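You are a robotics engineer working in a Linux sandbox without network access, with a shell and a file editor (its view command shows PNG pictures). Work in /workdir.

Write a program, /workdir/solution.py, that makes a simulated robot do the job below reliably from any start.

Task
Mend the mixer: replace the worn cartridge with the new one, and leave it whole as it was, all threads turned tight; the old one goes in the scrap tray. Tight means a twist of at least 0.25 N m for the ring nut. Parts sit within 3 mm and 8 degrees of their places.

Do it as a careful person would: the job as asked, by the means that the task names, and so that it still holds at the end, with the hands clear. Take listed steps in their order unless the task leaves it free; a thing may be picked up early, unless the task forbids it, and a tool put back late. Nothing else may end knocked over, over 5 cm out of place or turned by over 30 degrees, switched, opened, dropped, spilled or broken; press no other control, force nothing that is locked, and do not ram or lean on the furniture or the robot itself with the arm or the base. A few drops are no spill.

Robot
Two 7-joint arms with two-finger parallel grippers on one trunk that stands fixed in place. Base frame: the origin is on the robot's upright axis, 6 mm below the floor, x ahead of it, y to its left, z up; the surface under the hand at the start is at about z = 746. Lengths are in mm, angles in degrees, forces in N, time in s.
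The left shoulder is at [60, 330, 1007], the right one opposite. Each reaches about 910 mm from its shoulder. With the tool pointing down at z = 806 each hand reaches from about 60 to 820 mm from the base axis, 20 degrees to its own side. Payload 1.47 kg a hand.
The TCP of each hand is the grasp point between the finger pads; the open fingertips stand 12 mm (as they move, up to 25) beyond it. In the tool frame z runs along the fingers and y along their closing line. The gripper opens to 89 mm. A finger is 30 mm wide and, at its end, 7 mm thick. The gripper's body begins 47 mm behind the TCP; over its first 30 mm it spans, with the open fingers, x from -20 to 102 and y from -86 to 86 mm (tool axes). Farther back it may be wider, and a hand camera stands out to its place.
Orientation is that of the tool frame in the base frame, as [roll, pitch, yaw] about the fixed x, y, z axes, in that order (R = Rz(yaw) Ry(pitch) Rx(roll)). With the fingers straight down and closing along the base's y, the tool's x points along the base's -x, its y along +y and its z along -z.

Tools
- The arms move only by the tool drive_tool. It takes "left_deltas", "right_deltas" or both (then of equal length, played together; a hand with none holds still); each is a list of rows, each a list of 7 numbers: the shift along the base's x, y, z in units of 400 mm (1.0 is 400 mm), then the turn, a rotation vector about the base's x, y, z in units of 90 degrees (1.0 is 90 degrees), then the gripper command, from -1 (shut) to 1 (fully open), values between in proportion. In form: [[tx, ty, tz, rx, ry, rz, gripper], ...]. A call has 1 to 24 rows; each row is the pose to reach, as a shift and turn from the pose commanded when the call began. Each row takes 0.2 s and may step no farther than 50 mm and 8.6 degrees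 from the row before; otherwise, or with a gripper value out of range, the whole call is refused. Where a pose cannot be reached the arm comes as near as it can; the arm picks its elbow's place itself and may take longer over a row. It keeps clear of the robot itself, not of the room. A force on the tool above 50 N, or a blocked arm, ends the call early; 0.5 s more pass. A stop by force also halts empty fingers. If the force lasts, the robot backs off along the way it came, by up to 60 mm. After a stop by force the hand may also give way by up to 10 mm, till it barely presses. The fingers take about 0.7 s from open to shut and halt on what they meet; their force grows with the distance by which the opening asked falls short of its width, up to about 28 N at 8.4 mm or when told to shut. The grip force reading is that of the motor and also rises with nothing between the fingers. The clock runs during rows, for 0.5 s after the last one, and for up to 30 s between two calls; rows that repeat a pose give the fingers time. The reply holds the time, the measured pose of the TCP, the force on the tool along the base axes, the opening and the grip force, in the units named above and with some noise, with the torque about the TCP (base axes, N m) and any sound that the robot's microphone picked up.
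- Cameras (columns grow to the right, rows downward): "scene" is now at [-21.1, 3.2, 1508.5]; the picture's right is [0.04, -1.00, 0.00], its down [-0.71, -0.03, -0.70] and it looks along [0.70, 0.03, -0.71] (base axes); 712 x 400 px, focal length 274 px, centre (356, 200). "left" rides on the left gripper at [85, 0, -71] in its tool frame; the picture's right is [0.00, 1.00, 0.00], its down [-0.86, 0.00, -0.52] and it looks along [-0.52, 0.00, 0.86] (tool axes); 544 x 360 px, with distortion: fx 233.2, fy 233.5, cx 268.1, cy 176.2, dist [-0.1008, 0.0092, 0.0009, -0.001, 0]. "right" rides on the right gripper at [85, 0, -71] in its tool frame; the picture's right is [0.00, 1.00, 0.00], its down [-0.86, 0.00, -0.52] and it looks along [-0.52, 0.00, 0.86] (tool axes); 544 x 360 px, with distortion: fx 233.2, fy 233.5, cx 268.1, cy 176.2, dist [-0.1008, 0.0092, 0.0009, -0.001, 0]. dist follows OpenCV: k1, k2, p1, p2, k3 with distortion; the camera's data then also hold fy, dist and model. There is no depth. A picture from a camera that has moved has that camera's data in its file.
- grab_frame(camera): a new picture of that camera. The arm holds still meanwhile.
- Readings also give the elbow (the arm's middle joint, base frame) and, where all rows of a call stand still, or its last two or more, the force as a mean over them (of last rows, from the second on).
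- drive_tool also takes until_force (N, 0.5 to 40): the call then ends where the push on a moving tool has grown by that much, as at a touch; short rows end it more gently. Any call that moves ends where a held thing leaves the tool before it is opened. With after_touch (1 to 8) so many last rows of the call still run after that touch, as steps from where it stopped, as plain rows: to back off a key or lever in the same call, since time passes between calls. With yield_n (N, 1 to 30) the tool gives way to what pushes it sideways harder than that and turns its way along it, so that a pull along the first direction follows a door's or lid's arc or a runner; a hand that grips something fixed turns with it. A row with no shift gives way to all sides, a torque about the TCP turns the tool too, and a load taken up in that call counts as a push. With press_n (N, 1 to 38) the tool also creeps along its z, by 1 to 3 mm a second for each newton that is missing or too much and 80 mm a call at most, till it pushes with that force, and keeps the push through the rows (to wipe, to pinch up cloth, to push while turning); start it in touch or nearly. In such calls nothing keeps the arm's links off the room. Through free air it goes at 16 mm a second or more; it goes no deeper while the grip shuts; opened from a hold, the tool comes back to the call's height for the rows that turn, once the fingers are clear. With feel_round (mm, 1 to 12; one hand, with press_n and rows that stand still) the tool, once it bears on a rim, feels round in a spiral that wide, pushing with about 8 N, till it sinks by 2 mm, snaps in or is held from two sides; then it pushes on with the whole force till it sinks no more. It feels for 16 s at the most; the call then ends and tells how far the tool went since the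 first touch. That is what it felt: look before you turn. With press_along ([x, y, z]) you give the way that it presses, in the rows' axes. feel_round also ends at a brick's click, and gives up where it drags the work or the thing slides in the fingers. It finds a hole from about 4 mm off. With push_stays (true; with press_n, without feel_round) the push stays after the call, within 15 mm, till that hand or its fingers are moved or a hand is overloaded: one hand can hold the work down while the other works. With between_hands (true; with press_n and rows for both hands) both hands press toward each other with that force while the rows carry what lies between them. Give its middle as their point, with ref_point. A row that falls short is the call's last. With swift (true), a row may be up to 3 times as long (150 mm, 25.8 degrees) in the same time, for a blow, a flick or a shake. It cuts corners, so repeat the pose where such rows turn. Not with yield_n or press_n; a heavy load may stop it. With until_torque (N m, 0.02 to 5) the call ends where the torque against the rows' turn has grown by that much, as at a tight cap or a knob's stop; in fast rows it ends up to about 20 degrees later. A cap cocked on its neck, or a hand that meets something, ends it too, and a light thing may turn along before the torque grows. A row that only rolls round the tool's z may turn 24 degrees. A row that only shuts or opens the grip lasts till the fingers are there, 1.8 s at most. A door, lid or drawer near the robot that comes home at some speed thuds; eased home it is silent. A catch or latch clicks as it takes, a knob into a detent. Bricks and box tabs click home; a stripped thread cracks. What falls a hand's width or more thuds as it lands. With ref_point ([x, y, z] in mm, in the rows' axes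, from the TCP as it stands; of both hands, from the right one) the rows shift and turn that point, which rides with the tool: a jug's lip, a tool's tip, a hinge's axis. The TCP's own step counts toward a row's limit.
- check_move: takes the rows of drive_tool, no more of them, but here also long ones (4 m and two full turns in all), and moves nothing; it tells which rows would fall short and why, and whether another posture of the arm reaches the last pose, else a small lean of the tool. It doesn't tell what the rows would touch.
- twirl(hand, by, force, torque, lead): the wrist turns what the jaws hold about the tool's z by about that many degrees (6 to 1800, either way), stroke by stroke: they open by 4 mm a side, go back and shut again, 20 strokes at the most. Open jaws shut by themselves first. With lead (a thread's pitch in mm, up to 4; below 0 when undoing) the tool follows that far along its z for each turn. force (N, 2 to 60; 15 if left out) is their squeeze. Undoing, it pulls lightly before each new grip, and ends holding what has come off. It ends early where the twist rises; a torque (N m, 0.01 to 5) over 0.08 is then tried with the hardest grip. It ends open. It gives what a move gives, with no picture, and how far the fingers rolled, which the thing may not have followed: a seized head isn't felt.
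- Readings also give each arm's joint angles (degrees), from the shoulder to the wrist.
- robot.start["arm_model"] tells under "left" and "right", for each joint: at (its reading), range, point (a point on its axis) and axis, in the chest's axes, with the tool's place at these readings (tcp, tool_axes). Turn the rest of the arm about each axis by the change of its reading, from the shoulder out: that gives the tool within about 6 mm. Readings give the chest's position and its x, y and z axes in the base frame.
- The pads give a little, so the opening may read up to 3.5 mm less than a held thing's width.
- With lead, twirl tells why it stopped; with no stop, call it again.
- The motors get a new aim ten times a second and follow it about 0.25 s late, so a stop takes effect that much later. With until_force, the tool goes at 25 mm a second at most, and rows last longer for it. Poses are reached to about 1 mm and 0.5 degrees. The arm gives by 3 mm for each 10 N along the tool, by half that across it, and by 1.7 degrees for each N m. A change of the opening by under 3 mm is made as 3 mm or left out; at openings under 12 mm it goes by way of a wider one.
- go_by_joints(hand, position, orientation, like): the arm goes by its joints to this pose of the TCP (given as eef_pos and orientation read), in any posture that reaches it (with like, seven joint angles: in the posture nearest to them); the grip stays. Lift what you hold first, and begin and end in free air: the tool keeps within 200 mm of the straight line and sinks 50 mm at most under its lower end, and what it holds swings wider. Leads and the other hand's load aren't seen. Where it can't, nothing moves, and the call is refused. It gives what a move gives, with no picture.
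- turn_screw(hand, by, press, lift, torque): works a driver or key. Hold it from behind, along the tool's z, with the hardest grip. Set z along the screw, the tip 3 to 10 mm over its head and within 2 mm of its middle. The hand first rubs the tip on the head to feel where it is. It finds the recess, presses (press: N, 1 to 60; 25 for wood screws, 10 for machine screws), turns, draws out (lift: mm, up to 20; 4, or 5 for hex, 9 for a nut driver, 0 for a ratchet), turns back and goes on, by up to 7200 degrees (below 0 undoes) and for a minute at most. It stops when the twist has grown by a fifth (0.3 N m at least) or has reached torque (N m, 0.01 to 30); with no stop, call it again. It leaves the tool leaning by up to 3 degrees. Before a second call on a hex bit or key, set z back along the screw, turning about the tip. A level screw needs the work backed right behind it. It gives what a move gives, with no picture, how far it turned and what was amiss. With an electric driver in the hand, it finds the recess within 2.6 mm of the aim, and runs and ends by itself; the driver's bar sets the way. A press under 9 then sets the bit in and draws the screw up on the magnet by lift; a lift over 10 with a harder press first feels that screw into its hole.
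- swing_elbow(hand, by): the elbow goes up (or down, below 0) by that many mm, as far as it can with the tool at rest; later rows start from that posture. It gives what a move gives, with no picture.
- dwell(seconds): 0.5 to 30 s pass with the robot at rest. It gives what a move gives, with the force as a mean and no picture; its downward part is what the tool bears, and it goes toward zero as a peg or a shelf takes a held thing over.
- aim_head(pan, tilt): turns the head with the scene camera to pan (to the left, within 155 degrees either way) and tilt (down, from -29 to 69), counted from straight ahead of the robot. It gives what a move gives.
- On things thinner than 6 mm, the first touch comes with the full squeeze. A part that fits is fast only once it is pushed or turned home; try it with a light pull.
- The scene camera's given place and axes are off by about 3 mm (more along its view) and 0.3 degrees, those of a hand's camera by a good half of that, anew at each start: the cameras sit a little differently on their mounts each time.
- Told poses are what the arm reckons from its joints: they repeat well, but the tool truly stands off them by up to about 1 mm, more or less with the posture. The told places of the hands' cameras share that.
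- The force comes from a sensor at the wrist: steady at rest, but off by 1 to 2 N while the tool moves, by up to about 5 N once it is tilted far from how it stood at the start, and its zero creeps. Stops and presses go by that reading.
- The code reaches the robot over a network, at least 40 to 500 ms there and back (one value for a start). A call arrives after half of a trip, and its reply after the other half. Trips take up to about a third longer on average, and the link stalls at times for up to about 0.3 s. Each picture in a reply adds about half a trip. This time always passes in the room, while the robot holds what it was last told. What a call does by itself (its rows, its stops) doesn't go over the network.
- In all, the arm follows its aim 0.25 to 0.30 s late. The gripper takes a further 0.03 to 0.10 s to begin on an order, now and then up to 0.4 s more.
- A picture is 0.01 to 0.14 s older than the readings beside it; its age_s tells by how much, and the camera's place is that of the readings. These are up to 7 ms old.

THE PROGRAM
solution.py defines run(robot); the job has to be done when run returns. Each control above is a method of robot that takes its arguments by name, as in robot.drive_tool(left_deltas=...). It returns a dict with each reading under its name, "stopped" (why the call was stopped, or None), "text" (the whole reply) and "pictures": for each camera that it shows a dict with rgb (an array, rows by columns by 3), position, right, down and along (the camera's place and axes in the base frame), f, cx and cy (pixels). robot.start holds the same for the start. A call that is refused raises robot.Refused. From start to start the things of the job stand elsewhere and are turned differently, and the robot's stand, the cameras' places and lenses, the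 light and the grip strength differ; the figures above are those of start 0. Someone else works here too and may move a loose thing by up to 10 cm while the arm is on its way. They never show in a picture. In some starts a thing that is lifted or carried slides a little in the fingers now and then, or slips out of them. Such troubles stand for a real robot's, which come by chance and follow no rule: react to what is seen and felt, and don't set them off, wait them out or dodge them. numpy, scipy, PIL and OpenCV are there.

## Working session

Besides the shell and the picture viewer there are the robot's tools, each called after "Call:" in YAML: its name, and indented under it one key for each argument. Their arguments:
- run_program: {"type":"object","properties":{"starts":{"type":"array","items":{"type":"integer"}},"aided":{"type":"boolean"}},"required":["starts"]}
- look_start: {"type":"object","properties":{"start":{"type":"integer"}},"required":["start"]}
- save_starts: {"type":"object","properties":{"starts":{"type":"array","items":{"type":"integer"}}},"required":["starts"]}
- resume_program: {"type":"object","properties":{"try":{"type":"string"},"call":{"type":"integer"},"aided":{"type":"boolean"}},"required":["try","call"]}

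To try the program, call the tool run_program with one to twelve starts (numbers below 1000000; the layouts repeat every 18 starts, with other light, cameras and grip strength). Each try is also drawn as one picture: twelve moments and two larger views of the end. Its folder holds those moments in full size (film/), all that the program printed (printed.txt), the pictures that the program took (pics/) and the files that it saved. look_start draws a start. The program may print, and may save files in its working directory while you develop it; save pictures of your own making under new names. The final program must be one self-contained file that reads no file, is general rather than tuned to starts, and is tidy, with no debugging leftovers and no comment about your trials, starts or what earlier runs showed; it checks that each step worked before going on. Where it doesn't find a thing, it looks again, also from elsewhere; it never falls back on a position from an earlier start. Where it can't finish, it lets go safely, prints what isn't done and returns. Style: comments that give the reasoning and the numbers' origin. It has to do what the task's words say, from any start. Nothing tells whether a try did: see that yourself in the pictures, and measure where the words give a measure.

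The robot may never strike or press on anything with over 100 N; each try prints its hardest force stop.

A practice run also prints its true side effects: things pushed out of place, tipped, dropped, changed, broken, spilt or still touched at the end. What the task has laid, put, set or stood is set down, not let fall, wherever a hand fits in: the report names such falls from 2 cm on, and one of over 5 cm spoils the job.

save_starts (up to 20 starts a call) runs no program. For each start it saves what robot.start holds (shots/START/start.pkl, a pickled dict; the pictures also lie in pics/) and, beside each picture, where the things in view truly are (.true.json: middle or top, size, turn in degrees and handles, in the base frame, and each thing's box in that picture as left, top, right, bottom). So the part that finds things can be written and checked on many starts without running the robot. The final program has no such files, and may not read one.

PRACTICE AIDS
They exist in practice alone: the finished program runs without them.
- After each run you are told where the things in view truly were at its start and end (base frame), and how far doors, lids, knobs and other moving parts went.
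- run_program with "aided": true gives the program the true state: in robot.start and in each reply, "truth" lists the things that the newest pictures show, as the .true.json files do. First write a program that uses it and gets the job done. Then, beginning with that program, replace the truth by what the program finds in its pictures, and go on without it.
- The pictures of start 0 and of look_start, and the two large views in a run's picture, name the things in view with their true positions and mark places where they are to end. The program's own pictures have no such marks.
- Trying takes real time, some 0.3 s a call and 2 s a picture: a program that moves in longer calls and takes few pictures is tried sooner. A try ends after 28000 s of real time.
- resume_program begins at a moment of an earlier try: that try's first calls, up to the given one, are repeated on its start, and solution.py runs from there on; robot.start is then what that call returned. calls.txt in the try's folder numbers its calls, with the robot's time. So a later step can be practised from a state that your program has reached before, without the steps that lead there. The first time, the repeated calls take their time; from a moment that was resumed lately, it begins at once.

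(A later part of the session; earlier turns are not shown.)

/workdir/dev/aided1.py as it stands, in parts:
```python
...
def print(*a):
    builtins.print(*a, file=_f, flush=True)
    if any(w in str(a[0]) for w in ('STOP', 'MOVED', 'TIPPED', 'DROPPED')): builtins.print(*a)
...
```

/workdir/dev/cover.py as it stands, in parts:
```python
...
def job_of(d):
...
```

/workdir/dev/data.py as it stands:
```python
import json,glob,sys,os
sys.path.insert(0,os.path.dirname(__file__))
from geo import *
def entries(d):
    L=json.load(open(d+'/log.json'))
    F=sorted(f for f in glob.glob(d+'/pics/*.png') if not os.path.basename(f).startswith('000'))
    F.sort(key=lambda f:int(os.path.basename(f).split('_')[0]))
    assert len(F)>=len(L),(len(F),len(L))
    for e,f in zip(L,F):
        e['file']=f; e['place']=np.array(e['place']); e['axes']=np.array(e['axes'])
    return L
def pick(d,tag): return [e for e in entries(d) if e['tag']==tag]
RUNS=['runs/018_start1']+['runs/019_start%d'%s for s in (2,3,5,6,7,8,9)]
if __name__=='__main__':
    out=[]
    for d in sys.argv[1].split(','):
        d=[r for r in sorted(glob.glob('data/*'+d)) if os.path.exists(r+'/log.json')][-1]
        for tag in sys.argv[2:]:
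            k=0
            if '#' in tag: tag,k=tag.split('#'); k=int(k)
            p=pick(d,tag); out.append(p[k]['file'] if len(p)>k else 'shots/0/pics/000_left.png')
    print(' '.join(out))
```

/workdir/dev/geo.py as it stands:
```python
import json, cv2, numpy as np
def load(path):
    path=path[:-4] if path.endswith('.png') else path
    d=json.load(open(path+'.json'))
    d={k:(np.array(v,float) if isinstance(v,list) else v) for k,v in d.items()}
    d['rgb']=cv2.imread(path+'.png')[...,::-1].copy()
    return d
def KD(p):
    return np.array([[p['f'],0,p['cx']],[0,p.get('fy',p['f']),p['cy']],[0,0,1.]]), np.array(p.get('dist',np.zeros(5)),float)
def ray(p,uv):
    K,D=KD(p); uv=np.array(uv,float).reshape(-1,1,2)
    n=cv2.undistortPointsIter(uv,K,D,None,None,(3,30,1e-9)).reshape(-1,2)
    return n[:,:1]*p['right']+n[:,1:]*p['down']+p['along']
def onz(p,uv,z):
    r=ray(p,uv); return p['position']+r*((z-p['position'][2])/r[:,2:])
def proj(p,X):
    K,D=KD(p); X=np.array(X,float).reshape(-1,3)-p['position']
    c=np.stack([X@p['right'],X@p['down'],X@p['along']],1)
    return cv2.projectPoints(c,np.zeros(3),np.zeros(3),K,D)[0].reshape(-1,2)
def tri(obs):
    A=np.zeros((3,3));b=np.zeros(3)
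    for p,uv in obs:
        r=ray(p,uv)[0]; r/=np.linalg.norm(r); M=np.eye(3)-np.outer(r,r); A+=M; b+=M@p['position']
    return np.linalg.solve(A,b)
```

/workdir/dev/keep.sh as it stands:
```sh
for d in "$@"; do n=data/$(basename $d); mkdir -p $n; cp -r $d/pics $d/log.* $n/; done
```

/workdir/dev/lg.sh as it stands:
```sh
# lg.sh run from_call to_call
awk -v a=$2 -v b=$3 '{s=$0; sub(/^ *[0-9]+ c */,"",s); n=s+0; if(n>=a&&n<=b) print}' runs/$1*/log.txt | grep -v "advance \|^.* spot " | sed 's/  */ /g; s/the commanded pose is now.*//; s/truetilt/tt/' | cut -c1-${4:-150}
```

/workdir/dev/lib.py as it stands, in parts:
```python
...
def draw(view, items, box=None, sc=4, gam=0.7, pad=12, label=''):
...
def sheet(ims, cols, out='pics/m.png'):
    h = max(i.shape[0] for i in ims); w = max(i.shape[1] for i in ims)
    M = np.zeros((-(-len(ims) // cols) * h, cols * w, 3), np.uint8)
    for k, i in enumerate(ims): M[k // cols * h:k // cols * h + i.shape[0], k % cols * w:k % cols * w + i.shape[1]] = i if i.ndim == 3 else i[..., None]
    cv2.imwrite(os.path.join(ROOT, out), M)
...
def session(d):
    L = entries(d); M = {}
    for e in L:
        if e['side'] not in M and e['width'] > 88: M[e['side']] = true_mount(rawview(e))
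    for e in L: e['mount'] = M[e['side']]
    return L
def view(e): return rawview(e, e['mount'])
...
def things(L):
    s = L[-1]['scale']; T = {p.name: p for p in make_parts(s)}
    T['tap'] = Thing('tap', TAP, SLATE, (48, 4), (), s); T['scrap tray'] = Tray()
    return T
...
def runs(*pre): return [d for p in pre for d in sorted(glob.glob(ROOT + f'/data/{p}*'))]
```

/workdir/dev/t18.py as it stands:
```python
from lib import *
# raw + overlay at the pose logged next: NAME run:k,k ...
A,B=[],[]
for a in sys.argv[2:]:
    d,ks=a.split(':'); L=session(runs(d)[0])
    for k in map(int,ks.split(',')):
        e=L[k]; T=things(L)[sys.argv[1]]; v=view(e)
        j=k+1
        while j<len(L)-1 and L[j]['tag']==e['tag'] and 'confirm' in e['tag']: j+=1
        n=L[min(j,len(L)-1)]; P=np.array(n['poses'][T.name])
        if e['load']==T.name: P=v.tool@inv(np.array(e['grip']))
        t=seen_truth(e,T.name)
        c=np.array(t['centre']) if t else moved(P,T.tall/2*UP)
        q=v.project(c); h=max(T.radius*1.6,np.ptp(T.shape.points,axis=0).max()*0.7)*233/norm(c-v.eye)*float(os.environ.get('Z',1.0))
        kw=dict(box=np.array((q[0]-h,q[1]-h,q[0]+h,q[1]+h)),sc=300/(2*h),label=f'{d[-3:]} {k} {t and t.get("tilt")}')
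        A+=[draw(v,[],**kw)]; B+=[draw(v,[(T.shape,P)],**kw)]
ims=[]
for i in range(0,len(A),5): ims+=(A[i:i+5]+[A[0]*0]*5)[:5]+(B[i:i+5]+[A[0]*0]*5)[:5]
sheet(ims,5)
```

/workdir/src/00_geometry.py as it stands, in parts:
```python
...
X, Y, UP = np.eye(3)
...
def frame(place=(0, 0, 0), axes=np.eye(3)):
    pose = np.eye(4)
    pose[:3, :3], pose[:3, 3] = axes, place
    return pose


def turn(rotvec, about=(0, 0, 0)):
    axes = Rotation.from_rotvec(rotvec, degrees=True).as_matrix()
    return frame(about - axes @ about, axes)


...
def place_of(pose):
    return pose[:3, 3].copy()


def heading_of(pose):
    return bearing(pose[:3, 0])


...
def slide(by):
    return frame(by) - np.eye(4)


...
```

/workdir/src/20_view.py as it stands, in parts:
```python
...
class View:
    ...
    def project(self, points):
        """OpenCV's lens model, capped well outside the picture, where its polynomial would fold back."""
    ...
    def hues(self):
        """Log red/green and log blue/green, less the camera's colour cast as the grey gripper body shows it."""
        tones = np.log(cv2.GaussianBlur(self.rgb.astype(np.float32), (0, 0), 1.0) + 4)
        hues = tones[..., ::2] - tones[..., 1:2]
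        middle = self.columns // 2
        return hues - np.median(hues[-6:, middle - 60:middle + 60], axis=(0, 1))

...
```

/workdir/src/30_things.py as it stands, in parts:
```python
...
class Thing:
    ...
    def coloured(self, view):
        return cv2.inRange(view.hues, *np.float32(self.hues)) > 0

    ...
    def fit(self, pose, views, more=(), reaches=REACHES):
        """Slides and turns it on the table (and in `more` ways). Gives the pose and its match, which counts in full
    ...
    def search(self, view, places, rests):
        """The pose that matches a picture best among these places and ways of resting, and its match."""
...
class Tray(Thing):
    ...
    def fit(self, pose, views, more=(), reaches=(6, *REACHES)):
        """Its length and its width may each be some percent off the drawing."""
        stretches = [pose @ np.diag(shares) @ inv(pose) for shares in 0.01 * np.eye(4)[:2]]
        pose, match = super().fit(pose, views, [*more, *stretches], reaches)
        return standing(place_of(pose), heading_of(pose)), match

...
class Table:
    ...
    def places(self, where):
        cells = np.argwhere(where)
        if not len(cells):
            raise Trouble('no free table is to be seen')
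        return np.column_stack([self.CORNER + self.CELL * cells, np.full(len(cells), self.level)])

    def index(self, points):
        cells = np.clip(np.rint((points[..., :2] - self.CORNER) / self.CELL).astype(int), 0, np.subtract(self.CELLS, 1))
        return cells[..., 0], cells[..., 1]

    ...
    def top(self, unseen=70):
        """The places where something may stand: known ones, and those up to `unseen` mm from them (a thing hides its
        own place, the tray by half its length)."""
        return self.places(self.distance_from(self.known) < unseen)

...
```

Call:
run_program:
  starts: [220,222,223,224,227,229,230,231]
  aided: true

```text
start 220: the program ran to its end; ended at 2626 s after 1043 calls; force stops 0; side effects: none; picture: runs/044_start220/film.png
truly, at the start (base frame, mm): new cartridge middle [657.0, -19.0, 770.0], turned -110.0 degrees; dome cover middle [717.0, 88.0, 832.0], turned -92.0 degrees; tap lever middle [688.0, 90.0, 864.0], turned -92.0 degrees; scrap top [584.0, -162.0, 739.0], turned 55.0 degrees; scrap tray middle [584.0, -162.0, 748.0], turned 55.0 degrees
truly, at the end (base frame, mm): new cartridge middle [660.0, -21.0, 770.0], turned -109.0 degrees; dome cover middle [717.0, 88.0, 832.0], turned -17.0 degrees; tap lever middle [688.0, 89.0, 864.0], turned -92.0 degrees; scrap top [585.0, -163.0, 739.0], turned 54.0 degrees
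Stopped: the worn cartridge is not to be found. Not done: making sure that the worn cartridge is still in the tray.

start 222: the program ran to its end; ended at 1232 s after 433 calls; force stops 0; side effects: none; picture: runs/044_start222/film.png
truly, at the start (base frame, mm): new cartridge middle [765.0, 81.0, 765.0], turned 43.0 degrees; dome cover middle [690.0, 224.0, 828.0], turned -91.0 degrees; tap lever middle [661.0, 225.0, 860.0], turned -91.0 degrees; scrap top [531.0, 154.0, 734.0], turned 50.0 degrees; scrap tray middle [531.0, 154.0, 743.0], turned 50.0 degrees
truly, at the end (base frame, mm): new cartridge middle [765.0, 81.0, 765.0], turned 43.0 degrees; dome cover middle [690.0, 224.0, 828.0], turned -62.0 degrees; tap lever middle [661.0, 225.0, 860.0], turned -91.0 degrees; scrap top [529.0, 160.0, 734.0], turned 48.0 degrees; scrap tray middle [529.0, 160.0, 743.0], turned 48.0 degrees
Stopped: the worn cartridge is not to be found. Not done: making sure that the worn cartridge is still in the tray.

start 223: the program ran to its end; ended at 1326 s after 544 calls; force stops 0; side effects: none; picture: runs/044_start223/film.png
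truly, at the start (base frame, mm): new cartridge middle [541.0, 259.0, 769.0], turned 147.0 degrees; dome cover middle [669.0, 238.0, 831.0], turned -87.0 degrees; tap lever middle [639.0, 237.0, 864.0], turned -87.0 degrees; scrap top [510.0, 54.0, 737.0], turned -13.0 degrees; scrap tray middle [510.0, 54.0, 747.0], turned -13.0 degrees
truly, at the end (base frame, mm): new cartridge middle [540.0, 262.0, 769.0], turned 150.0 degrees; dome cover middle [669.0, 238.0, 831.0], turned -83.0 degrees; tap lever middle [639.0, 237.0, 864.0], turned -89.0 degrees; scrap top [510.0, 54.0, 737.0], turned -13.0 degrees
Stopped: the left hand does not get to [ 983.   60. 1072.]. Not done: making sure that the worn cartridge is still in the tray.

start 224: the program ran to its end; ended at 457 s after 176 calls; force stops 0; side effects: mx dome on the floor; picture: runs/044_start224/film.png
truly, at the start (base frame, mm): new cartridge middle [714.0, -126.0, 770.0], turned 112.0 degrees; dome cover middle [669.0, 180.0, 831.0], turned -87.0 degrees; tap lever middle [641.0, 178.0, 862.0], turned -87.0 degrees; scrap top [685.0, 32.0, 740.0], turned -103.0 degrees
truly, at the end (base frame, mm): new cartridge middle [714.0, -126.0, 770.0], turned 112.0 degrees; hot stop ring middle [669.0, 180.0, 837.0], turned -88.0 degrees; ring nut middle [669.0, 180.0, 827.0], turned -87.0 degrees; tap lever middle [647.0, 327.0, 750.0], turned -87.0 degrees; worn cartridge middle [668.0, 180.0, 828.0], turned -87.0 degrees; scrap top [685.0, 32.0, 740.0], turned -103.0 degrees
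Stopped: no hand can get at the dome. Not done: dome to the tap; lever to the tap.

start 227: the program ran to its end; ended at 1243 s after 436 calls; force stops 0; side effects: none; picture: runs/044_start227/film.png
truly, at the start (base frame, mm): new cartridge middle [576.0, 206.0, 768.0], turned 123.0 degrees; dome cover middle [703.0, 304.0, 834.0], turned -84.0 degrees; tap lever middle [673.0, 300.0, 867.0], turned -84.0 degrees; scrap top [546.0, 56.0, 735.0], turned -102.0 degrees; scrap tray middle [546.0, 56.0, 745.0], turned -102.0 degrees
truly, at the end (base frame, mm): new cartridge middle [576.0, 206.0, 768.0], turned 123.0 degrees; dome cover middle [703.0, 304.0, 834.0], turned 93.0 degrees; tap lever middle [673.0, 300.0, 867.0], turned -83.0 degrees; scrap top [546.0, 56.0, 735.0], turned -102.0 degrees
Stopped: the left hand does not get to [1021.  308. 1070.]. Not done: making sure that the worn cartridge is still in the tray.

start 229: the program ran to its end; ended at 1267 s after 481 calls; force stops 0; side effects: none; picture: runs/044_start229/film.png
truly, at the start (base frame, mm): new cartridge middle [793.0, 91.0, 777.0], turned 104.0 degrees; dome cover middle [706.0, 196.0, 841.0], turned -86.0 degrees; tap lever middle [676.0, 194.0, 875.0], turned -86.0 degrees; scrap top [624.0, 30.0, 745.0], turned 108.0 degrees; scrap tray middle [624.0, 30.0, 754.0], turned 108.0 degrees
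truly, at the end (base frame, mm): new cartridge middle [793.0, 91.0, 777.0], turned 104.0 degrees; dome cover middle [706.0, 196.0, 841.0], turned 77.0 degrees; tap lever middle [676.0, 194.0, 875.0], turned -87.0 degrees; scrap top [624.0, 26.0, 745.0], turned 107.0 degrees
Stopped: the left hand does not get to [ 946.   32. 1036.]. Not done: making sure that the worn cartridge is still in the tray.

start 230: the program ran to its end; ended at 1076 s after 398 calls; force stops 0; side effects: none; picture: runs/044_start230/film.png
truly, at the start (base frame, mm): new cartridge middle [652.0, -27.0, 766.0], turned 163.0 degrees; dome cover middle [719.0, 103.0, 826.0], turned -83.0 degrees; tap lever middle [691.0, 100.0, 857.0], turned -83.0 degrees; scrap top [889.0, -162.0, 735.0], turned -110.0 degrees
truly, at the end (base frame, mm): new cartridge middle [652.0, -27.0, 766.0], turned 163.0 degrees; dome cover middle [719.0, 103.0, 826.0], turned 70.0 degrees; tap lever middle [691.0, 100.0, 857.0], turned -83.0 degrees; scrap top [889.0, -162.0, 735.0], turned -110.0 degrees
Stopped: the left hand does not get to [ 939.   22. 1060.]. Not done: making sure that the worn cartridge is still in the tray.

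start 231: the program ran to its end; ended at 901 s after 348 calls; force stops 0; side effects: none; picture: runs/044_start231/film.png
truly, at the start (base frame, mm): new cartridge middle [540.0, 200.0, 777.0], turned -164.0 degrees; dome cover middle [686.0, 278.0, 840.0], turned -84.0 degrees; tap lever middle [657.0, 275.0, 873.0], turned -84.0 degrees; scrap top [602.0, -56.0, 745.0], turned -59.0 degrees; scrap tray middle [602.0, -56.0, 755.0], turned -59.0 degrees
truly, at the end (base frame, mm): new cartridge middle [553.0, 190.0, 777.0], turned -165.0 degrees; hot stop ring middle [686.0, 278.0, 847.0], turned -84.0 degrees; dome cover middle [686.0, 278.0, 840.0], turned 171.0 degrees; tap lever middle [450.0, 81.0, 758.0], turned -15.0 degrees; worn cartridge middle [685.0, 278.0, 837.0], turned -84.0 degrees; scrap top [602.0, -56.0, 745.0], turned -59.0 degrees
Stopped: no hand can get at the lever. Not done: lever to the tap.
```

```bash
cd /workdir && N=1 python3 dev/brief.py 044 >/dev/null; N=200 python3 dev/brief.py 044_start231 | grep -v "hand_over" | tail -12; tail -22 runs/044_start231/log.txt | grep -v "plan lever None" | sed -E 's/ +/ /g' | cut -c1-170; N=300 python3 dev/brief.py 044_start220 | grep -v "hand_over" | cut -c1-100 | head -70
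```

```text
c138 p26 DROPPED n dome [647 236 900] h-174 t4
c148 p30 find dome m0.73 [660 127 777] h-174 t180 
c232 p42 DROPPED v lever [520 278 827] h138 t58
c242 p46 find lever m0.74 [501 235 742] h145 t0 ERR [ 1 0 0] yaw 0 tt 0 
c248 p48 check lever True m0.70 [501 235 742] h32 t0 ERR [49 -2 0] yaw -113 tt 0 
c263 p51 DROPPED n lever [500 238 862] h145 t4
c273 p55 find lever m0.77 [491 234 740] h174 t0 ERR [ 2 0 -2] yaw 1 tt 0 
c288 p57 DROPPED h lever [687 278 899] h-174 t0
c299 p61 find lever m0.60 [486 243 766] h-146 t180 ERR [ 2 0 -2] yaw -180 tt 177 
c332 p66 set_down lever False 
c344 p70 find lever m0.54 [866 214 762] h-65 t90 ERR [415 101 0] yaw 40 tt 90 
c344 p70 push_out lever RAISED Trouble('no hand can get at the lever')
 880 c344 p70 plan lever left cost 44 side -90 lean -90 -> [397. 189. 762.4] h54.7 t90.0 
 880 c344 p70 plan lever left cost 42 side -77 lean -90 -> [397. 189. 762.4] h84.7 t90.0 
 880 c344 p70 plan lever left cost 41 side -84 lean -90 -> [406. 183. 762.4] h114.7 t90.0 
 880 c344 p70 plan lever left cost 36 side -84 lean -90 -> [412. 177. 762.4] h144.7 t90.0 
 880 c344 p70 plan lever left cost 48 side -90 lean -90 -> [421. 171. 762.4] h174.7 t90.0 
 880 c344 p70 plan lever left cost 161 side 100 lean 118 -> [421. 171. 762.4] h-155.3 t90.0 
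 880 c344 p70 plan lever left cost 81 side -90 lean -90 -> [412. 177. 762.4] h-125.3 t90.0 
 880 c344 p70 plan lever left cost 22 side -84 lean -90 -> [397. 189. 762.4] h-95.3 t90.0 
 880 c344 p70 push_out lever RAISED Trouble('no hand can get at the lever')
 880 c344 p70 rearrange lever RAISED Trouble('no hand can get at the lever')
 880 c344 p70 advance lever RAISED Trouble('no hand can get at the lever')
 880 c344 p70 bring lever RAISED Trouble('no hand can get at the lever')
 901 c348 p70 END cpu 259
== 044_start220 2626 c1043 p311  END cpu 611
c 78 p14 DROPPED v dome [520 240 823] h107 t55
c 88 p18 find dome m0.76 [515 310 771] h107 t180 ERR [0 0 1 ] yaw -37 tt 180 
c130 p25 check dome True m0.44 [558 9 737] h177 t0 ERR [ 0 0 1 ] yaw -138 tt 0 
c138 p26 DROPPED n dome [613 35 893] h178 t5
c148 p30 find dome m0.75 [617 25 771] h178 t180 
c202 p42 find dome m0.71 [690 39 740 ] h178 t0 ERR [ 0 1 -1] yaw -76 tt 0 
c219 p48 confirm dome False 
c228 p52 find dome m0.65 [690 38 742] h178 t0 ERR [0 0 1] yaw -76 tt 0 
c244 p58 find dome m0.53 [690 39 741] h178 t0 ERR [0 1 0] yaw -76 tt 0 
c261 p64 find dome m0.68 [690 39 742] h178 t0 ERR [0 1 1] yaw -76 tt 0 
c278 p70 find dome m0.65 [690 39 742] h178 t0 ERR [0 1 1] yaw -76 tt 0 
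c295 p76 find dome m0.61 [690 39 742] h178 t0 ERR [0 1 1] yaw -76 tt 0 
c312 p82 find dome m0.71 [690 39 742] h178 t0 ERR [0 1 1] yaw -76 tt 0 
c329 p88 find dome m0.72 [690 39 742] h178 t0 ERR [0 1 1] yaw -76 tt 0 
c346 p94 find dome m0.69 [690 39 742] h178 t0 ERR [0 1 1] yaw -76 tt 0 
c363 p100 find dome m0.72 [690 39 742] h178 t0 ERR [0 1 1] yaw -76 tt 0 
c380 p106 find dome m0.70 [690 39 742] h178 t0 ERR [0 1 1] yaw -76 tt 0 
c397 p112 find dome m0.70 [690 39 742] h178 t0 ERR [0 1 1] yaw -76 tt 0 
c414 p118 find dome m0.61 [690 39 742] h178 t0 ERR [0 1 1] yaw -76 tt 0 
c431 p124 find dome m0.71 [690 39 742] h178 t0 ERR [0 1 1] yaw -76 tt 0 
c448 p130 find dome m0.71 [690 39 742] h178 t0 ERR [0 1 1] yaw -76 tt 0 
c465 p136 find dome m0.67 [690 39 742] h178 t0 ERR [0 1 1] yaw -76 tt 0 
c482 p142 find dome m0.71 [690 39 742] h178 t0 ERR [0 1 1] yaw -76 tt 0 
c499 p148 confirm dome False 
c508 p152 find dome m0.61 [690 38 742] h178 t0 ERR [0 0 1] yaw -76 tt 0 
c524 p158 find dome m0.68 [690 38 742] h178 t0 ERR [0 0 1] yaw -76 tt 0 
c541 p164 find dome m0.73 [690 39 742] h178 t0 ERR [0 1 1] yaw -76 tt 0 
c558 p170 find dome m0.72 [690 39 742] h178 t0 ERR [0 1 1] yaw -76 tt 0 
c575 p176 find dome m0.59 [690 39 741] h178 t0 ERR [0 1 0] yaw -76 tt 0 
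c592 p182 find dome m0.70 [690 39 742] h178 t0 ERR [0 1 1] yaw -76 tt 0 
c609 p188 find dome m0.70 [690 38 742] h178 t0 ERR [0 0 1] yaw -76 tt 0 
c626 p194 find dome m0.68 [690 39 741] h178 t0 ERR [0 1 0] yaw -76 tt 0 
c643 p200 find dome m0.62 [690 39 741] h178 t0 ERR [0 1 1] yaw -76 tt 0 
c660 p206 confirm dome False 
c669 p210 find dome m0.65 [690 38 742] h178 t0 ERR [0 0 1] yaw -76 tt 0 
c685 p216 find dome m0.67 [690 39 742] h178 t0 ERR [0 1 1] yaw -76 tt 0 
c702 p222 find dome m0.74 [690 39 742] h178 t0 ERR [0 1 1] yaw -76 tt 0 
c719 p228 confirm dome False 
c725 p230 confirm dome False 
c734 p234 find dome m0.63 [690 38 742] h178 t0 ERR [0 0 1] yaw -76 tt 0 
c750 p240 confirm dome False 
c759 p244 find dome m0.63 [690 38 742] h178 t0 ERR [0 0 1] yaw -76 tt 0 
c806 p250 DROPPED v lever [520 167 822] h121 t52
c816 p254 find lever m0.52 [545 163 756] h155 t90 ERR [ 1 0 0 ] yaw 91 tt 90 
c872 p262 DROPPED n lever [560 10 854] h177 t3
c882 p266 find lever m0.74 [ 544 -103 737] h-172 t0 ERR [1 0 1] yaw -1 tt 0 
c886 p267 check lever True m0.69 [ 544 -103 737] h112 t0 ERR [18 30 1] yaw -77 tt 0 
c895 p270 check lever True m0.69 [ 544 -103 737] h4 t0 ERR [56 6 1] yaw 175 tt 0 
c904 p273 check lever True m0.65 [ 540 -101 737] h18 t0 ERR [52 15 1] yaw -171 tt 0 
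c913 p276 check lever True m0.64 [ 545 -103 735] h-165 t0 ERR [ 3 -3 -1] yaw 6 tt 0 
c921 p277 regard lever m0.54 d[0 0 0 ] rot[0 0 0] ERR [ 0 -5 0 ] yaw 10 tt 1 
c942 p280 DROPPED h lever [717 88 890] h177 t0
c952 p284 find lever m0.73 [586 31 737] h102 t0 ERR [0 -1 1] yaw 0 tt 0 
c988 p289 check worn False ERR [0 0 0]
c1015 p301 confirm worn False 
c1029 p307 confirm worn False 
c1039 p311 find worn RAISED Trouble('the worn is not to be found')
```

```bash
cd /workdir && sh dev/lg.sh 044_start220 185 250 150 | grep -v "plan dome None" | sed -E 's/ +/ /g' | head -50; echo; sh dev/lg.sh 044_start220 759 790 150 | sed -E 's/ +/ /g' | head -12; echo; sh dev/lg.sh 044_start231 299 344 170 | grep -v "c344.*plan" | sed -E 's/ +/ /g'
```

```text
 416 c186 p37 check dome True m0.46 [555.8 10. 736.9] h177.4 t0.0 ERR [-0.2 -0. 1. ] yaw -104.6 tt 0 
 420 c188 p37 sink False 
 420 c189 p38 check dome True m0.61 [556.2 9.4 736.9] h177.4 t0.0 ERR [ 0.2 -0.6 1. ] yaw -104.6 tt 0 
 423 c191 p38 grasp dome True dw 0.7 F 27.5 
 423 c191 p38 pick_up dome True 
 426 c192 p38 said: heard: thud | stopped in row 14 (left hand): the held thing left the tool; 
 426 c192 p38 slide_on dome RAISED Lost()
 433 c197 p40 sightings dome 0.80:690,39,740:t0 0.80:690,39,740:t0 0.46:688,39,771:t180 0.46:689,39,771:t180 0.46:628,104,761:t89 (4s cpu)
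 450 c202 p42 sightings dome 0.71:690,38,739:t0 0.70:690,38,740:t0 0.50:661,48,759:t87 
 450 c202 p42 confirm dome True 
 450 c202 p42 find dome None m0.71 [690.3 38.9 740. ] h177.5 t0.0 ERR [ 0.3 0.9 -0.9] yaw -75.5 tt 0 (6s cpu)
 450 c202 p42 plan dome left cost 93 side 80 lean 0 -> [716.9 88.4 815.7] h177.4 t0.0 
 461 c206 p43 check dome True m0.66 [690.5 39.8 740. ] h177.5 t0.0 ERR [ 0.5 1.8 -0.9] yaw -75.5 tt 0 
 465 c208 p43 sink True 
 473 c214 p46 sightings dome 0.83:690,39,739:t0 0.83:690,39,739:t0 0.53:662,55,761:t89 0.44:695,70,761:t89 (5s cpu)
 492 c219 p48 sightings dome 0.48:662,58,760:t86 0.46:693,40,737:t3 
 492 c219 p48 confirm dome False 
 501 c223 p50 sightings dome 0.77:690,38,740:t0 0.77:690,38,740:t0 0.55:690,39,770:t174 0.54:690,39,770:t174 0.49:638,105,767:t91 (4s cpu)
 517 c228 p52 sightings dome 0.65:689,38,741:t0 0.64:689,38,741:t0 
 517 c228 p52 confirm dome True 
 517 c228 p52 find dome None m0.65 [689.9 38.4 741.7] h177.5 t0.0 ERR [-0.1 0.4 0.8] yaw -75.5 tt 0 (13s cpu)
 517 c228 p52 pick_up dome False (13s cpu)
 517 c228 p52 plan dome left cost 123 side 80 lean 0 -> [716.9 88.4 815.7] h177.4 t0.0 
 526 c231 p53 check dome True m0.93 [690.2 38.9 741.7] h177.5 t0.0 ERR [0.2 0.9 0.8] yaw -75.5 tt 0 
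 529 c233 p53 sink True 
 538 c239 p56 sightings dome 0.81:690,39,739:t0 0.80:690,39,739:t0 0.60:661,46,760:t88 0.40:689,39,771:t180 0.40:689,39,771:t180 (5s cpu)
 557 c244 p58 sightings dome 0.53:690,39,741:t0 
 557 c244 p58 confirm dome True 
 557 c244 p58 find dome None m0.53 [690.5 39.1 741.1] h177.5 t0.0 ERR [0.5 1.1 0.2] yaw -75.5 tt 0 (7s cpu)
 557 c244 p58 pick_up dome False (7s cpu)
 557 c244 p58 plan dome left cost 153 side 80 lean 0 -> [716.9 88.4 815.7] h177.4 t0.0 
 567 c248 p59 check dome True m0.85 [690.3 39.1 741.1] h177.5 t0.0 ERR [0.3 1.1 0.2] yaw -75.5 tt 0 
 571 c250 p59 sink True 

1842 c759 p244 sightings dome 0.63:689,38,741:t0 0.62:689,38,741:t0 
1842 c759 p244 confirm dome True 
1842 c759 p244 find dome None m0.63 [689.9 38.3 741.5] h177.5 t0.0 ERR [-0.1 0.3 0.6] yaw -75.5 tt 0 (12s cpu)
1842 c759 p244 pick_up dome False (12s cpu)
1842 c759 p244 plan dome left cost 992 side 90 lean 0 -> [716.9 88.4 815.7] h177.4 t0.0 
1850 c762 p245 check dome True m0.81 [690. 38.9 741.5] h177.5 t0.0 ERR [-0. 0.9 0.6] yaw -75.5 tt 0 
1854 c764 p245 sink False 
1854 c765 p246 check dome True m0.74 [689.9 38.5 741.5] h177.5 t0.0 ERR [-0.1 0.5 0.6] yaw -75.5 tt 0 
1860 c770 p246 grasp dome True dw 1.0 F 27.7 
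1860 c770 p246 pick_up dome True 
1863 c772 p247 regard dome m0.68 d[0.7 0. 0. ] rot[ 0. -0. -0.] ERR [-0.5 -0.8 1.3] yaw -75.6 tt 2 
1870 c774 p247 sink True gap 1.5 

 744 c299 p61 sightings lever 0.60:485,242,766:t180 0.59:485,243,766:t180 0.44:486,243,741:t0 0.40:485,243,741:t0 (6s cpu)
 744 c299 p61 confirm lever True (6s cpu)
 744 c299 p61 find lever None m0.60 [485.7 243. 766.3] h-145.5 t180.0 ERR [ 2. -0.3 -1.9] yaw -179.5 tt 177 (45s cpu)
 744 c299 p61 plan lever None 
 744 c299 p61 plan lever None 
 744 c299 p61 plan lever left cost 22 side -120 lean 180 -> [485.7 243. 766.3] h-145.5 t180.0 
 758 c302 p62 check lever True m0.59 [486. 243.8 766.3] h-148.9 t180.0 ERR [ 1.4 2. -1.9] yaw 177.1 tt 177 
 761 c304 p62 sink False 
 761 c305 p63 check lever True m0.56 [485.7 243.5 766.3] h-151.0 t180.0 ERR [ 0.6 2.6 -1.9] yaw 175.0 tt 177 
 768 c311 p63 grasp lever True dw -0.1 F 27.8 
 768 c311 p63 pick_up lever True 
 776 c314 p64 regard lever m0.71 d[-0.5 0. -0.6] rot[-0. 4.1 -0. ] ERR [ 2.5 -1.1 0.1] yaw -87.6 tt 91 
 789 c319 p65 hand_over sees [-2.4 1.3 -2.8] m0.57
 794 c321 p65 grasp lever True dw 0.6 F 27.3 
 805 c326 p65 hand_over lever None 
 805 c326 p65 rearrange lever None 
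 805 c326 p65 plan lever None 
 805 c326 p65 plan lever right cost 18 side 150 lean 0 -> [505. 99. 741.9] h-174.1 t0.0 
 817 c330 p66 regard lever m0.70 d[0.3 0.5 0.1] rot[0.1 2.1 3. ] ERR [-1.1 1.1 -1.1] yaw 0.9 tt 4 
 821 c332 p66 sink True gap 15.5 
 821 c332 p66 set_down lever False 
 821 c332 p66 rearrange lever None 
 821 c332 p66 plan lever None 
 821 c332 p66 plan lever right cost 23 side 153 lean -2 -> [406. 183. 741.9] h-174.1 t0.0 
 824 c333 p66 said: heard: thud | stopped in row 8 (right hand): the held thing left the tool; 
 824 c333 p66 set_down lever RAISED Lost()
 824 c333 p66 rearrange lever RAISED Lost()
 837 c339 p68 sightings lever 0.55:838,228,762:t89 (33s cpu)
 880 c344 p70 sightings lever 0.54:866,214,762:t89 (10s cpu)
 880 c344 p70 confirm lever True (10s cpu)
 880 c344 p70 find lever None m0.54 [866.4 214.2 762.4] h-65.3 t90.0 ERR [415.3 101.4 0.4] yaw 39.7 tt 90 (43s cpu)
 880 c344 p70 push_out lever RAISED Trouble('no hand can get at the lever')
 880 c344 p70 rearrange lever RAISED Trouble('no hand can get at the lever')
 880 c344 p70 bring lever RAISED Trouble('no hand can get at the lever')
```

```bash
cd /workdir/dev && python3 - <<'EOF'
from lib import *
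L=session(runs('044_start220')[0])
for k in (43,44,54,60,246):
    e=L[k]; tool=frame(e['place'],np.array(e['axes'])); tap=np.array(e['poses']['tap'])
    print(k,np.round(e['place'],1),'tap in tool',place_of(inv(tool)@tap), round(heading_of(tool)), e['width'], e['scale'])
ims=[draw(view(L[k]),[],box=(0,0,544,360),sc=0.9,label=f'220 {k}') for k in (44,45)]
L=session(runs('044_start231')[0]); T=things(L)['lever']
P=frame((866.4,214.2,762.4))
ims+=[draw(view(L[k]),[],box=(0,0,544,360),sc=0.9,label=f'231 {k}') for k in (66,67,68,69,70)]
for im,k in zip(ims[2:],(66,67,68,69,70)):
    for p in ((866.4,214.2,762.4),(838,228,762),(450,81,758)): cv2.circle(im,tuple(np.int32(np.clip(view(L[k]).project(p)*0.9,-999,999)).tolist()),14,(0,255,0),1)
sheet(ims,3)
EOF
```

```text
43 [690.4  38.7 819.6] tap in tool [-54.64 -14.92  82.51] -103 61.9 0.9932783778315702
44 [690.4  39.6 782.8] tap in tool [-53.56 -15.12  45.81] -103 61.9 0.9932783778315702
54 [690.3  38.7 782.7] tap in tool [-54.22 -15.3   45.9 ] -102 61.9 0.9932783778315702
60 [690.3  39.2 782.6] tap in tool [-53.86 -15.5   45.61] -102 61.9 0.9932783778315702
246 [690.   39.  777.3] tap in tool [-50.64 -24.65  40.36] -92 61.6 0.9932783778315702
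```

View /workdir/pics/m.png

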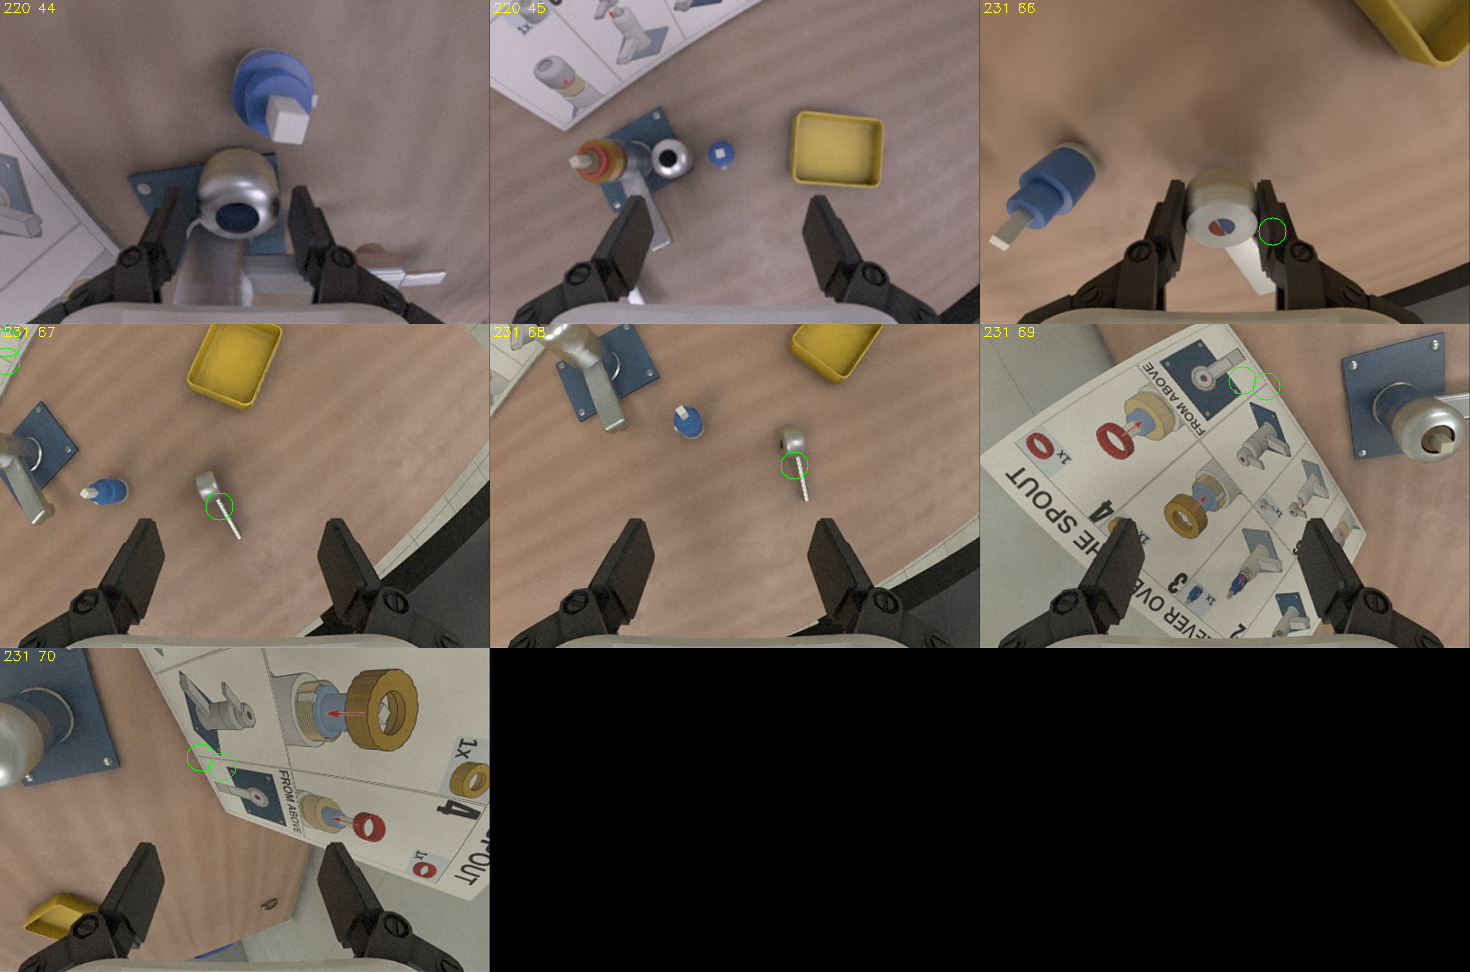

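```bash
cd /workdir/dev && cat > t36.py <<'EOF'
from cover import *
d=runs('044_start231')[0]; j,T=job_of(d); L=session(d); p=T['lever']; p.pose=np.array(L[67]['poses']['lever'])
ims=[]
for k in (67,68):
    v=view(L[k]); places=j.table.top(12); near=places[norm((places-(478,88,0))[:,:2],axis=1)<45]
    rests=[turn(h*UP)@p.lying@turn(r*UP) for h in range(0,360,9) for r in p.rolls]
    for pl in (near,places):
        P,m=p.search(v,pl,rests); print(k,len(pl),m,None if P is None else (place_of(P),p.shape.fit(P,[v],[slide(X)])[1]))
    ims+=[draw(v,[],box=(0,0,544,360),sc=1),np.uint8(255*p.coloured(v)),np.uint8(255*v.bare)]
    print(v.hues[v.index(np.array([[478,88,765.],[430,75,765]]))], np.median(v.hues[v.bare],0))
sheet(ims,3)
EOF
python3 t36.py
```

```text
67 704 0.4401459939096684 (array([484.64,  89.87, 762.44]), 0.43908643558719723)
67 79232 0.5631530961562773 (array([692.59, 283.5 , 762.44]), 0.56674935109268)
[[-0.06  0.11]
 [ 0.13 -0.1 ]] [ 0.21 -0.08]
68 704 0.5396760343622389 (array([483.76,  88.32, 762.44]), 0.5361926763782934)
68 79232 0.5895351850606674 (array([739.99, 272.21, 762.44]), 0.5897211373434675)
[[ 0.12 -0.18]
 [ 0.15 -0.  ]] [ 0.2  -0.06]
```

View /workdir/pics/m.png

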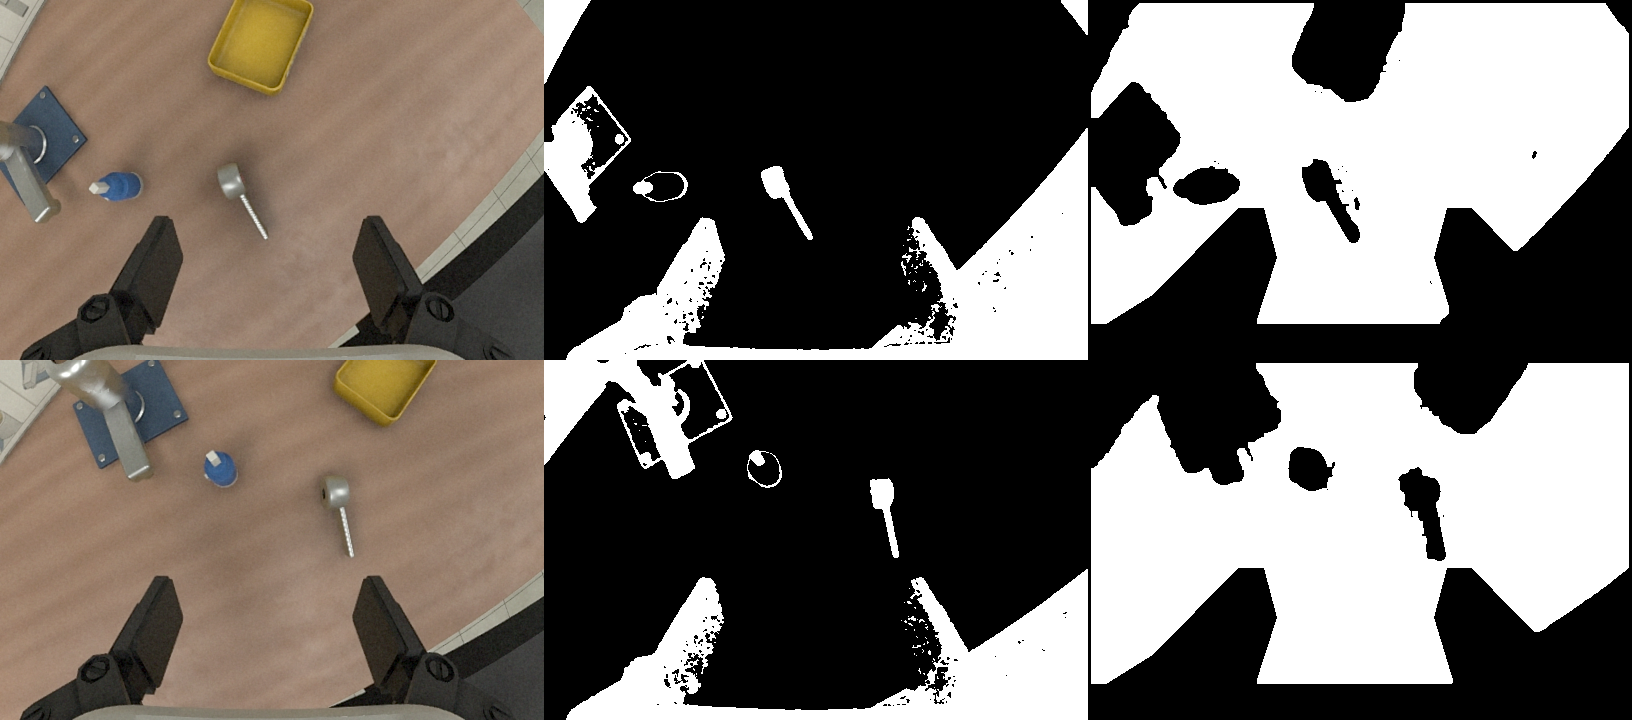

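```bash
cd /workdir/dev && Z=1.3 python3 t18.py "lever" 044_start220:267,270,273,276,277 044_start231:47,48,49,50;  grep -E "(plan|check) lever" ../runs/044_start220/log.txt | sed -E 's/ +/ /g' | awk '$3>="p266" && $3<="p277"' | cut -c1-130; grep -E "(plan|check) lever" ../runs/044_start231/log.txt | sed -E 's/ +/ /g' | awk '$3>="p46" && $3<="p50"' | cut -c1-130
```

```text
2113 c882 p266 plan lever None 
2113 c882 p266 plan lever left cost 141 side 40 lean 28 -> [559. 9. 736.9] h-152.6 t0.0 
2127 c886 p267 check lever True m0.69 [ 544.1 -102.9 736.9] h112.3 t0.0 ERR [18.5 30. 0.8] yaw -76.7 truetilt 0 
2127 c886 p267 plan lever None 
2127 c886 p267 plan lever right cost 147 side -150 lean -28 -> [550. 18. 736.9] h-122.6 t0.0 
2139 c890 p268 check lever True m0.63 [ 544.7 -103.4 736.9] h-172.4 t0.0 ERR [ 2. -0.1 0.8] yaw -1.4 truetilt 0 
2139 c890 p268 plan lever None 
2139 c890 p268 plan lever right cost 165 side 40 lean 28 -> [550. 18. 736.9] h-122.6 t0.0 
2146 c892 p269 check lever True m0.71 [ 543.3 -102.6 736.9] h-171.3 t0.0 ERR [0.7 0.2 0.8] yaw -0.3 truetilt 0 
2150 c895 p270 check lever True m0.69 [ 543.5 -102.6 736.9] h3.7 t0.0 ERR [56.4 6.2 0.8] yaw 174.7 truetilt 0 
2150 c895 p270 plan lever None 
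2150 c895 p270 plan lever right cost 138 side 140 lean 20 -> [559. 9. 736.9] h177.4 t0.0 
2162 c898 p271 check lever True m0.77 [ 543.2 -102.2 736.8] h-171.4 t0.0 ERR [0.6 0.6 0.7] yaw -0.4 truetilt 0 
2162 c898 p271 plan lever None 
2162 c898 p271 plan lever right cost 176 side -40 lean -28 -> [559. 9. 736.9] h177.4 t0.0 
2166 c900 p272 check lever True m0.74 [ 542.6 -101.8 736.8] h-170.8 t0.0 ERR [0. 0.7 0.7] yaw 0.2 truetilt 0 
2172 c904 p273 check lever True m0.65 [ 540.1 -100.7 736.8] h18.1 t0.0 ERR [51.7 14.9 0.7] yaw -170.9 truetilt 0 
2172 c904 p273 plan lever None 
2172 c904 p273 plan lever right cost 212 side -50 lean 40 -> [559. 9. 736.9] h147.4 t0.0 
2181 c907 p274 check lever True m0.87 [ 543.3 -102.2 735.4] h-168.9 t0.0 ERR [ 0.9 -0.6 -0.6] yaw 2.1 truetilt 0 
2181 c907 p274 plan lever None 
2181 c907 p274 plan lever right cost 227 side -40 lean -40 -> [559. 9. 736.9] h177.4 t0.0 
2189 c910 p275 check lever True m0.76 [ 543.9 -102.5 735.4] h-170.2 t0.0 ERR [ 1.3 -0.2 -0.6] yaw 0.8 truetilt 0 
2194 c913 p276 check lever True m0.64 [ 544.9 -102.7 735.4] h-164.7 t0.0 ERR [ 2.9 -3.1 -0.6] yaw 6.3 truetilt 0 
 569 c242 p46 plan lever left cost 38 side 10 lean -5 -> [687.1 278.6 858.8] h-174.1 t0.0 
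 580 c245 p47 check lever True m0.75 [500.6 234.7 741.9] h145.5 t0.0 ERR [ 1. -1. 0.2] yaw 0.5 truetilt 0 
 585 c248 p48 check lever True m0.70 [500.9 235. 741.9] h31.6 t0.0 ERR [49.4 -1.9 0.2] yaw -113.4 truetilt 0 
 585 c248 p48 plan lever left cost 44 side -30 lean 0 -> [687.1 278.6 858.8] h-174.1 t0.0 
 594 c251 p49 check lever True m0.74 [500.7 235.7 742. ] h144.5 t0.0 ERR [1.3 0.4 0.2] yaw -0.5 truetilt 0 
 594 c251 p49 plan lever left cost 44 side 160 lean 15 -> [687.1 278.6 858.8] h-174.1 t0.0 
 598 c253 p50 check lever True m0.76 [500.9 235.8 742. ] h145.0 t0.0 ERR [1.4 0.3 0.2] yaw -0.0 truetilt 0 
```

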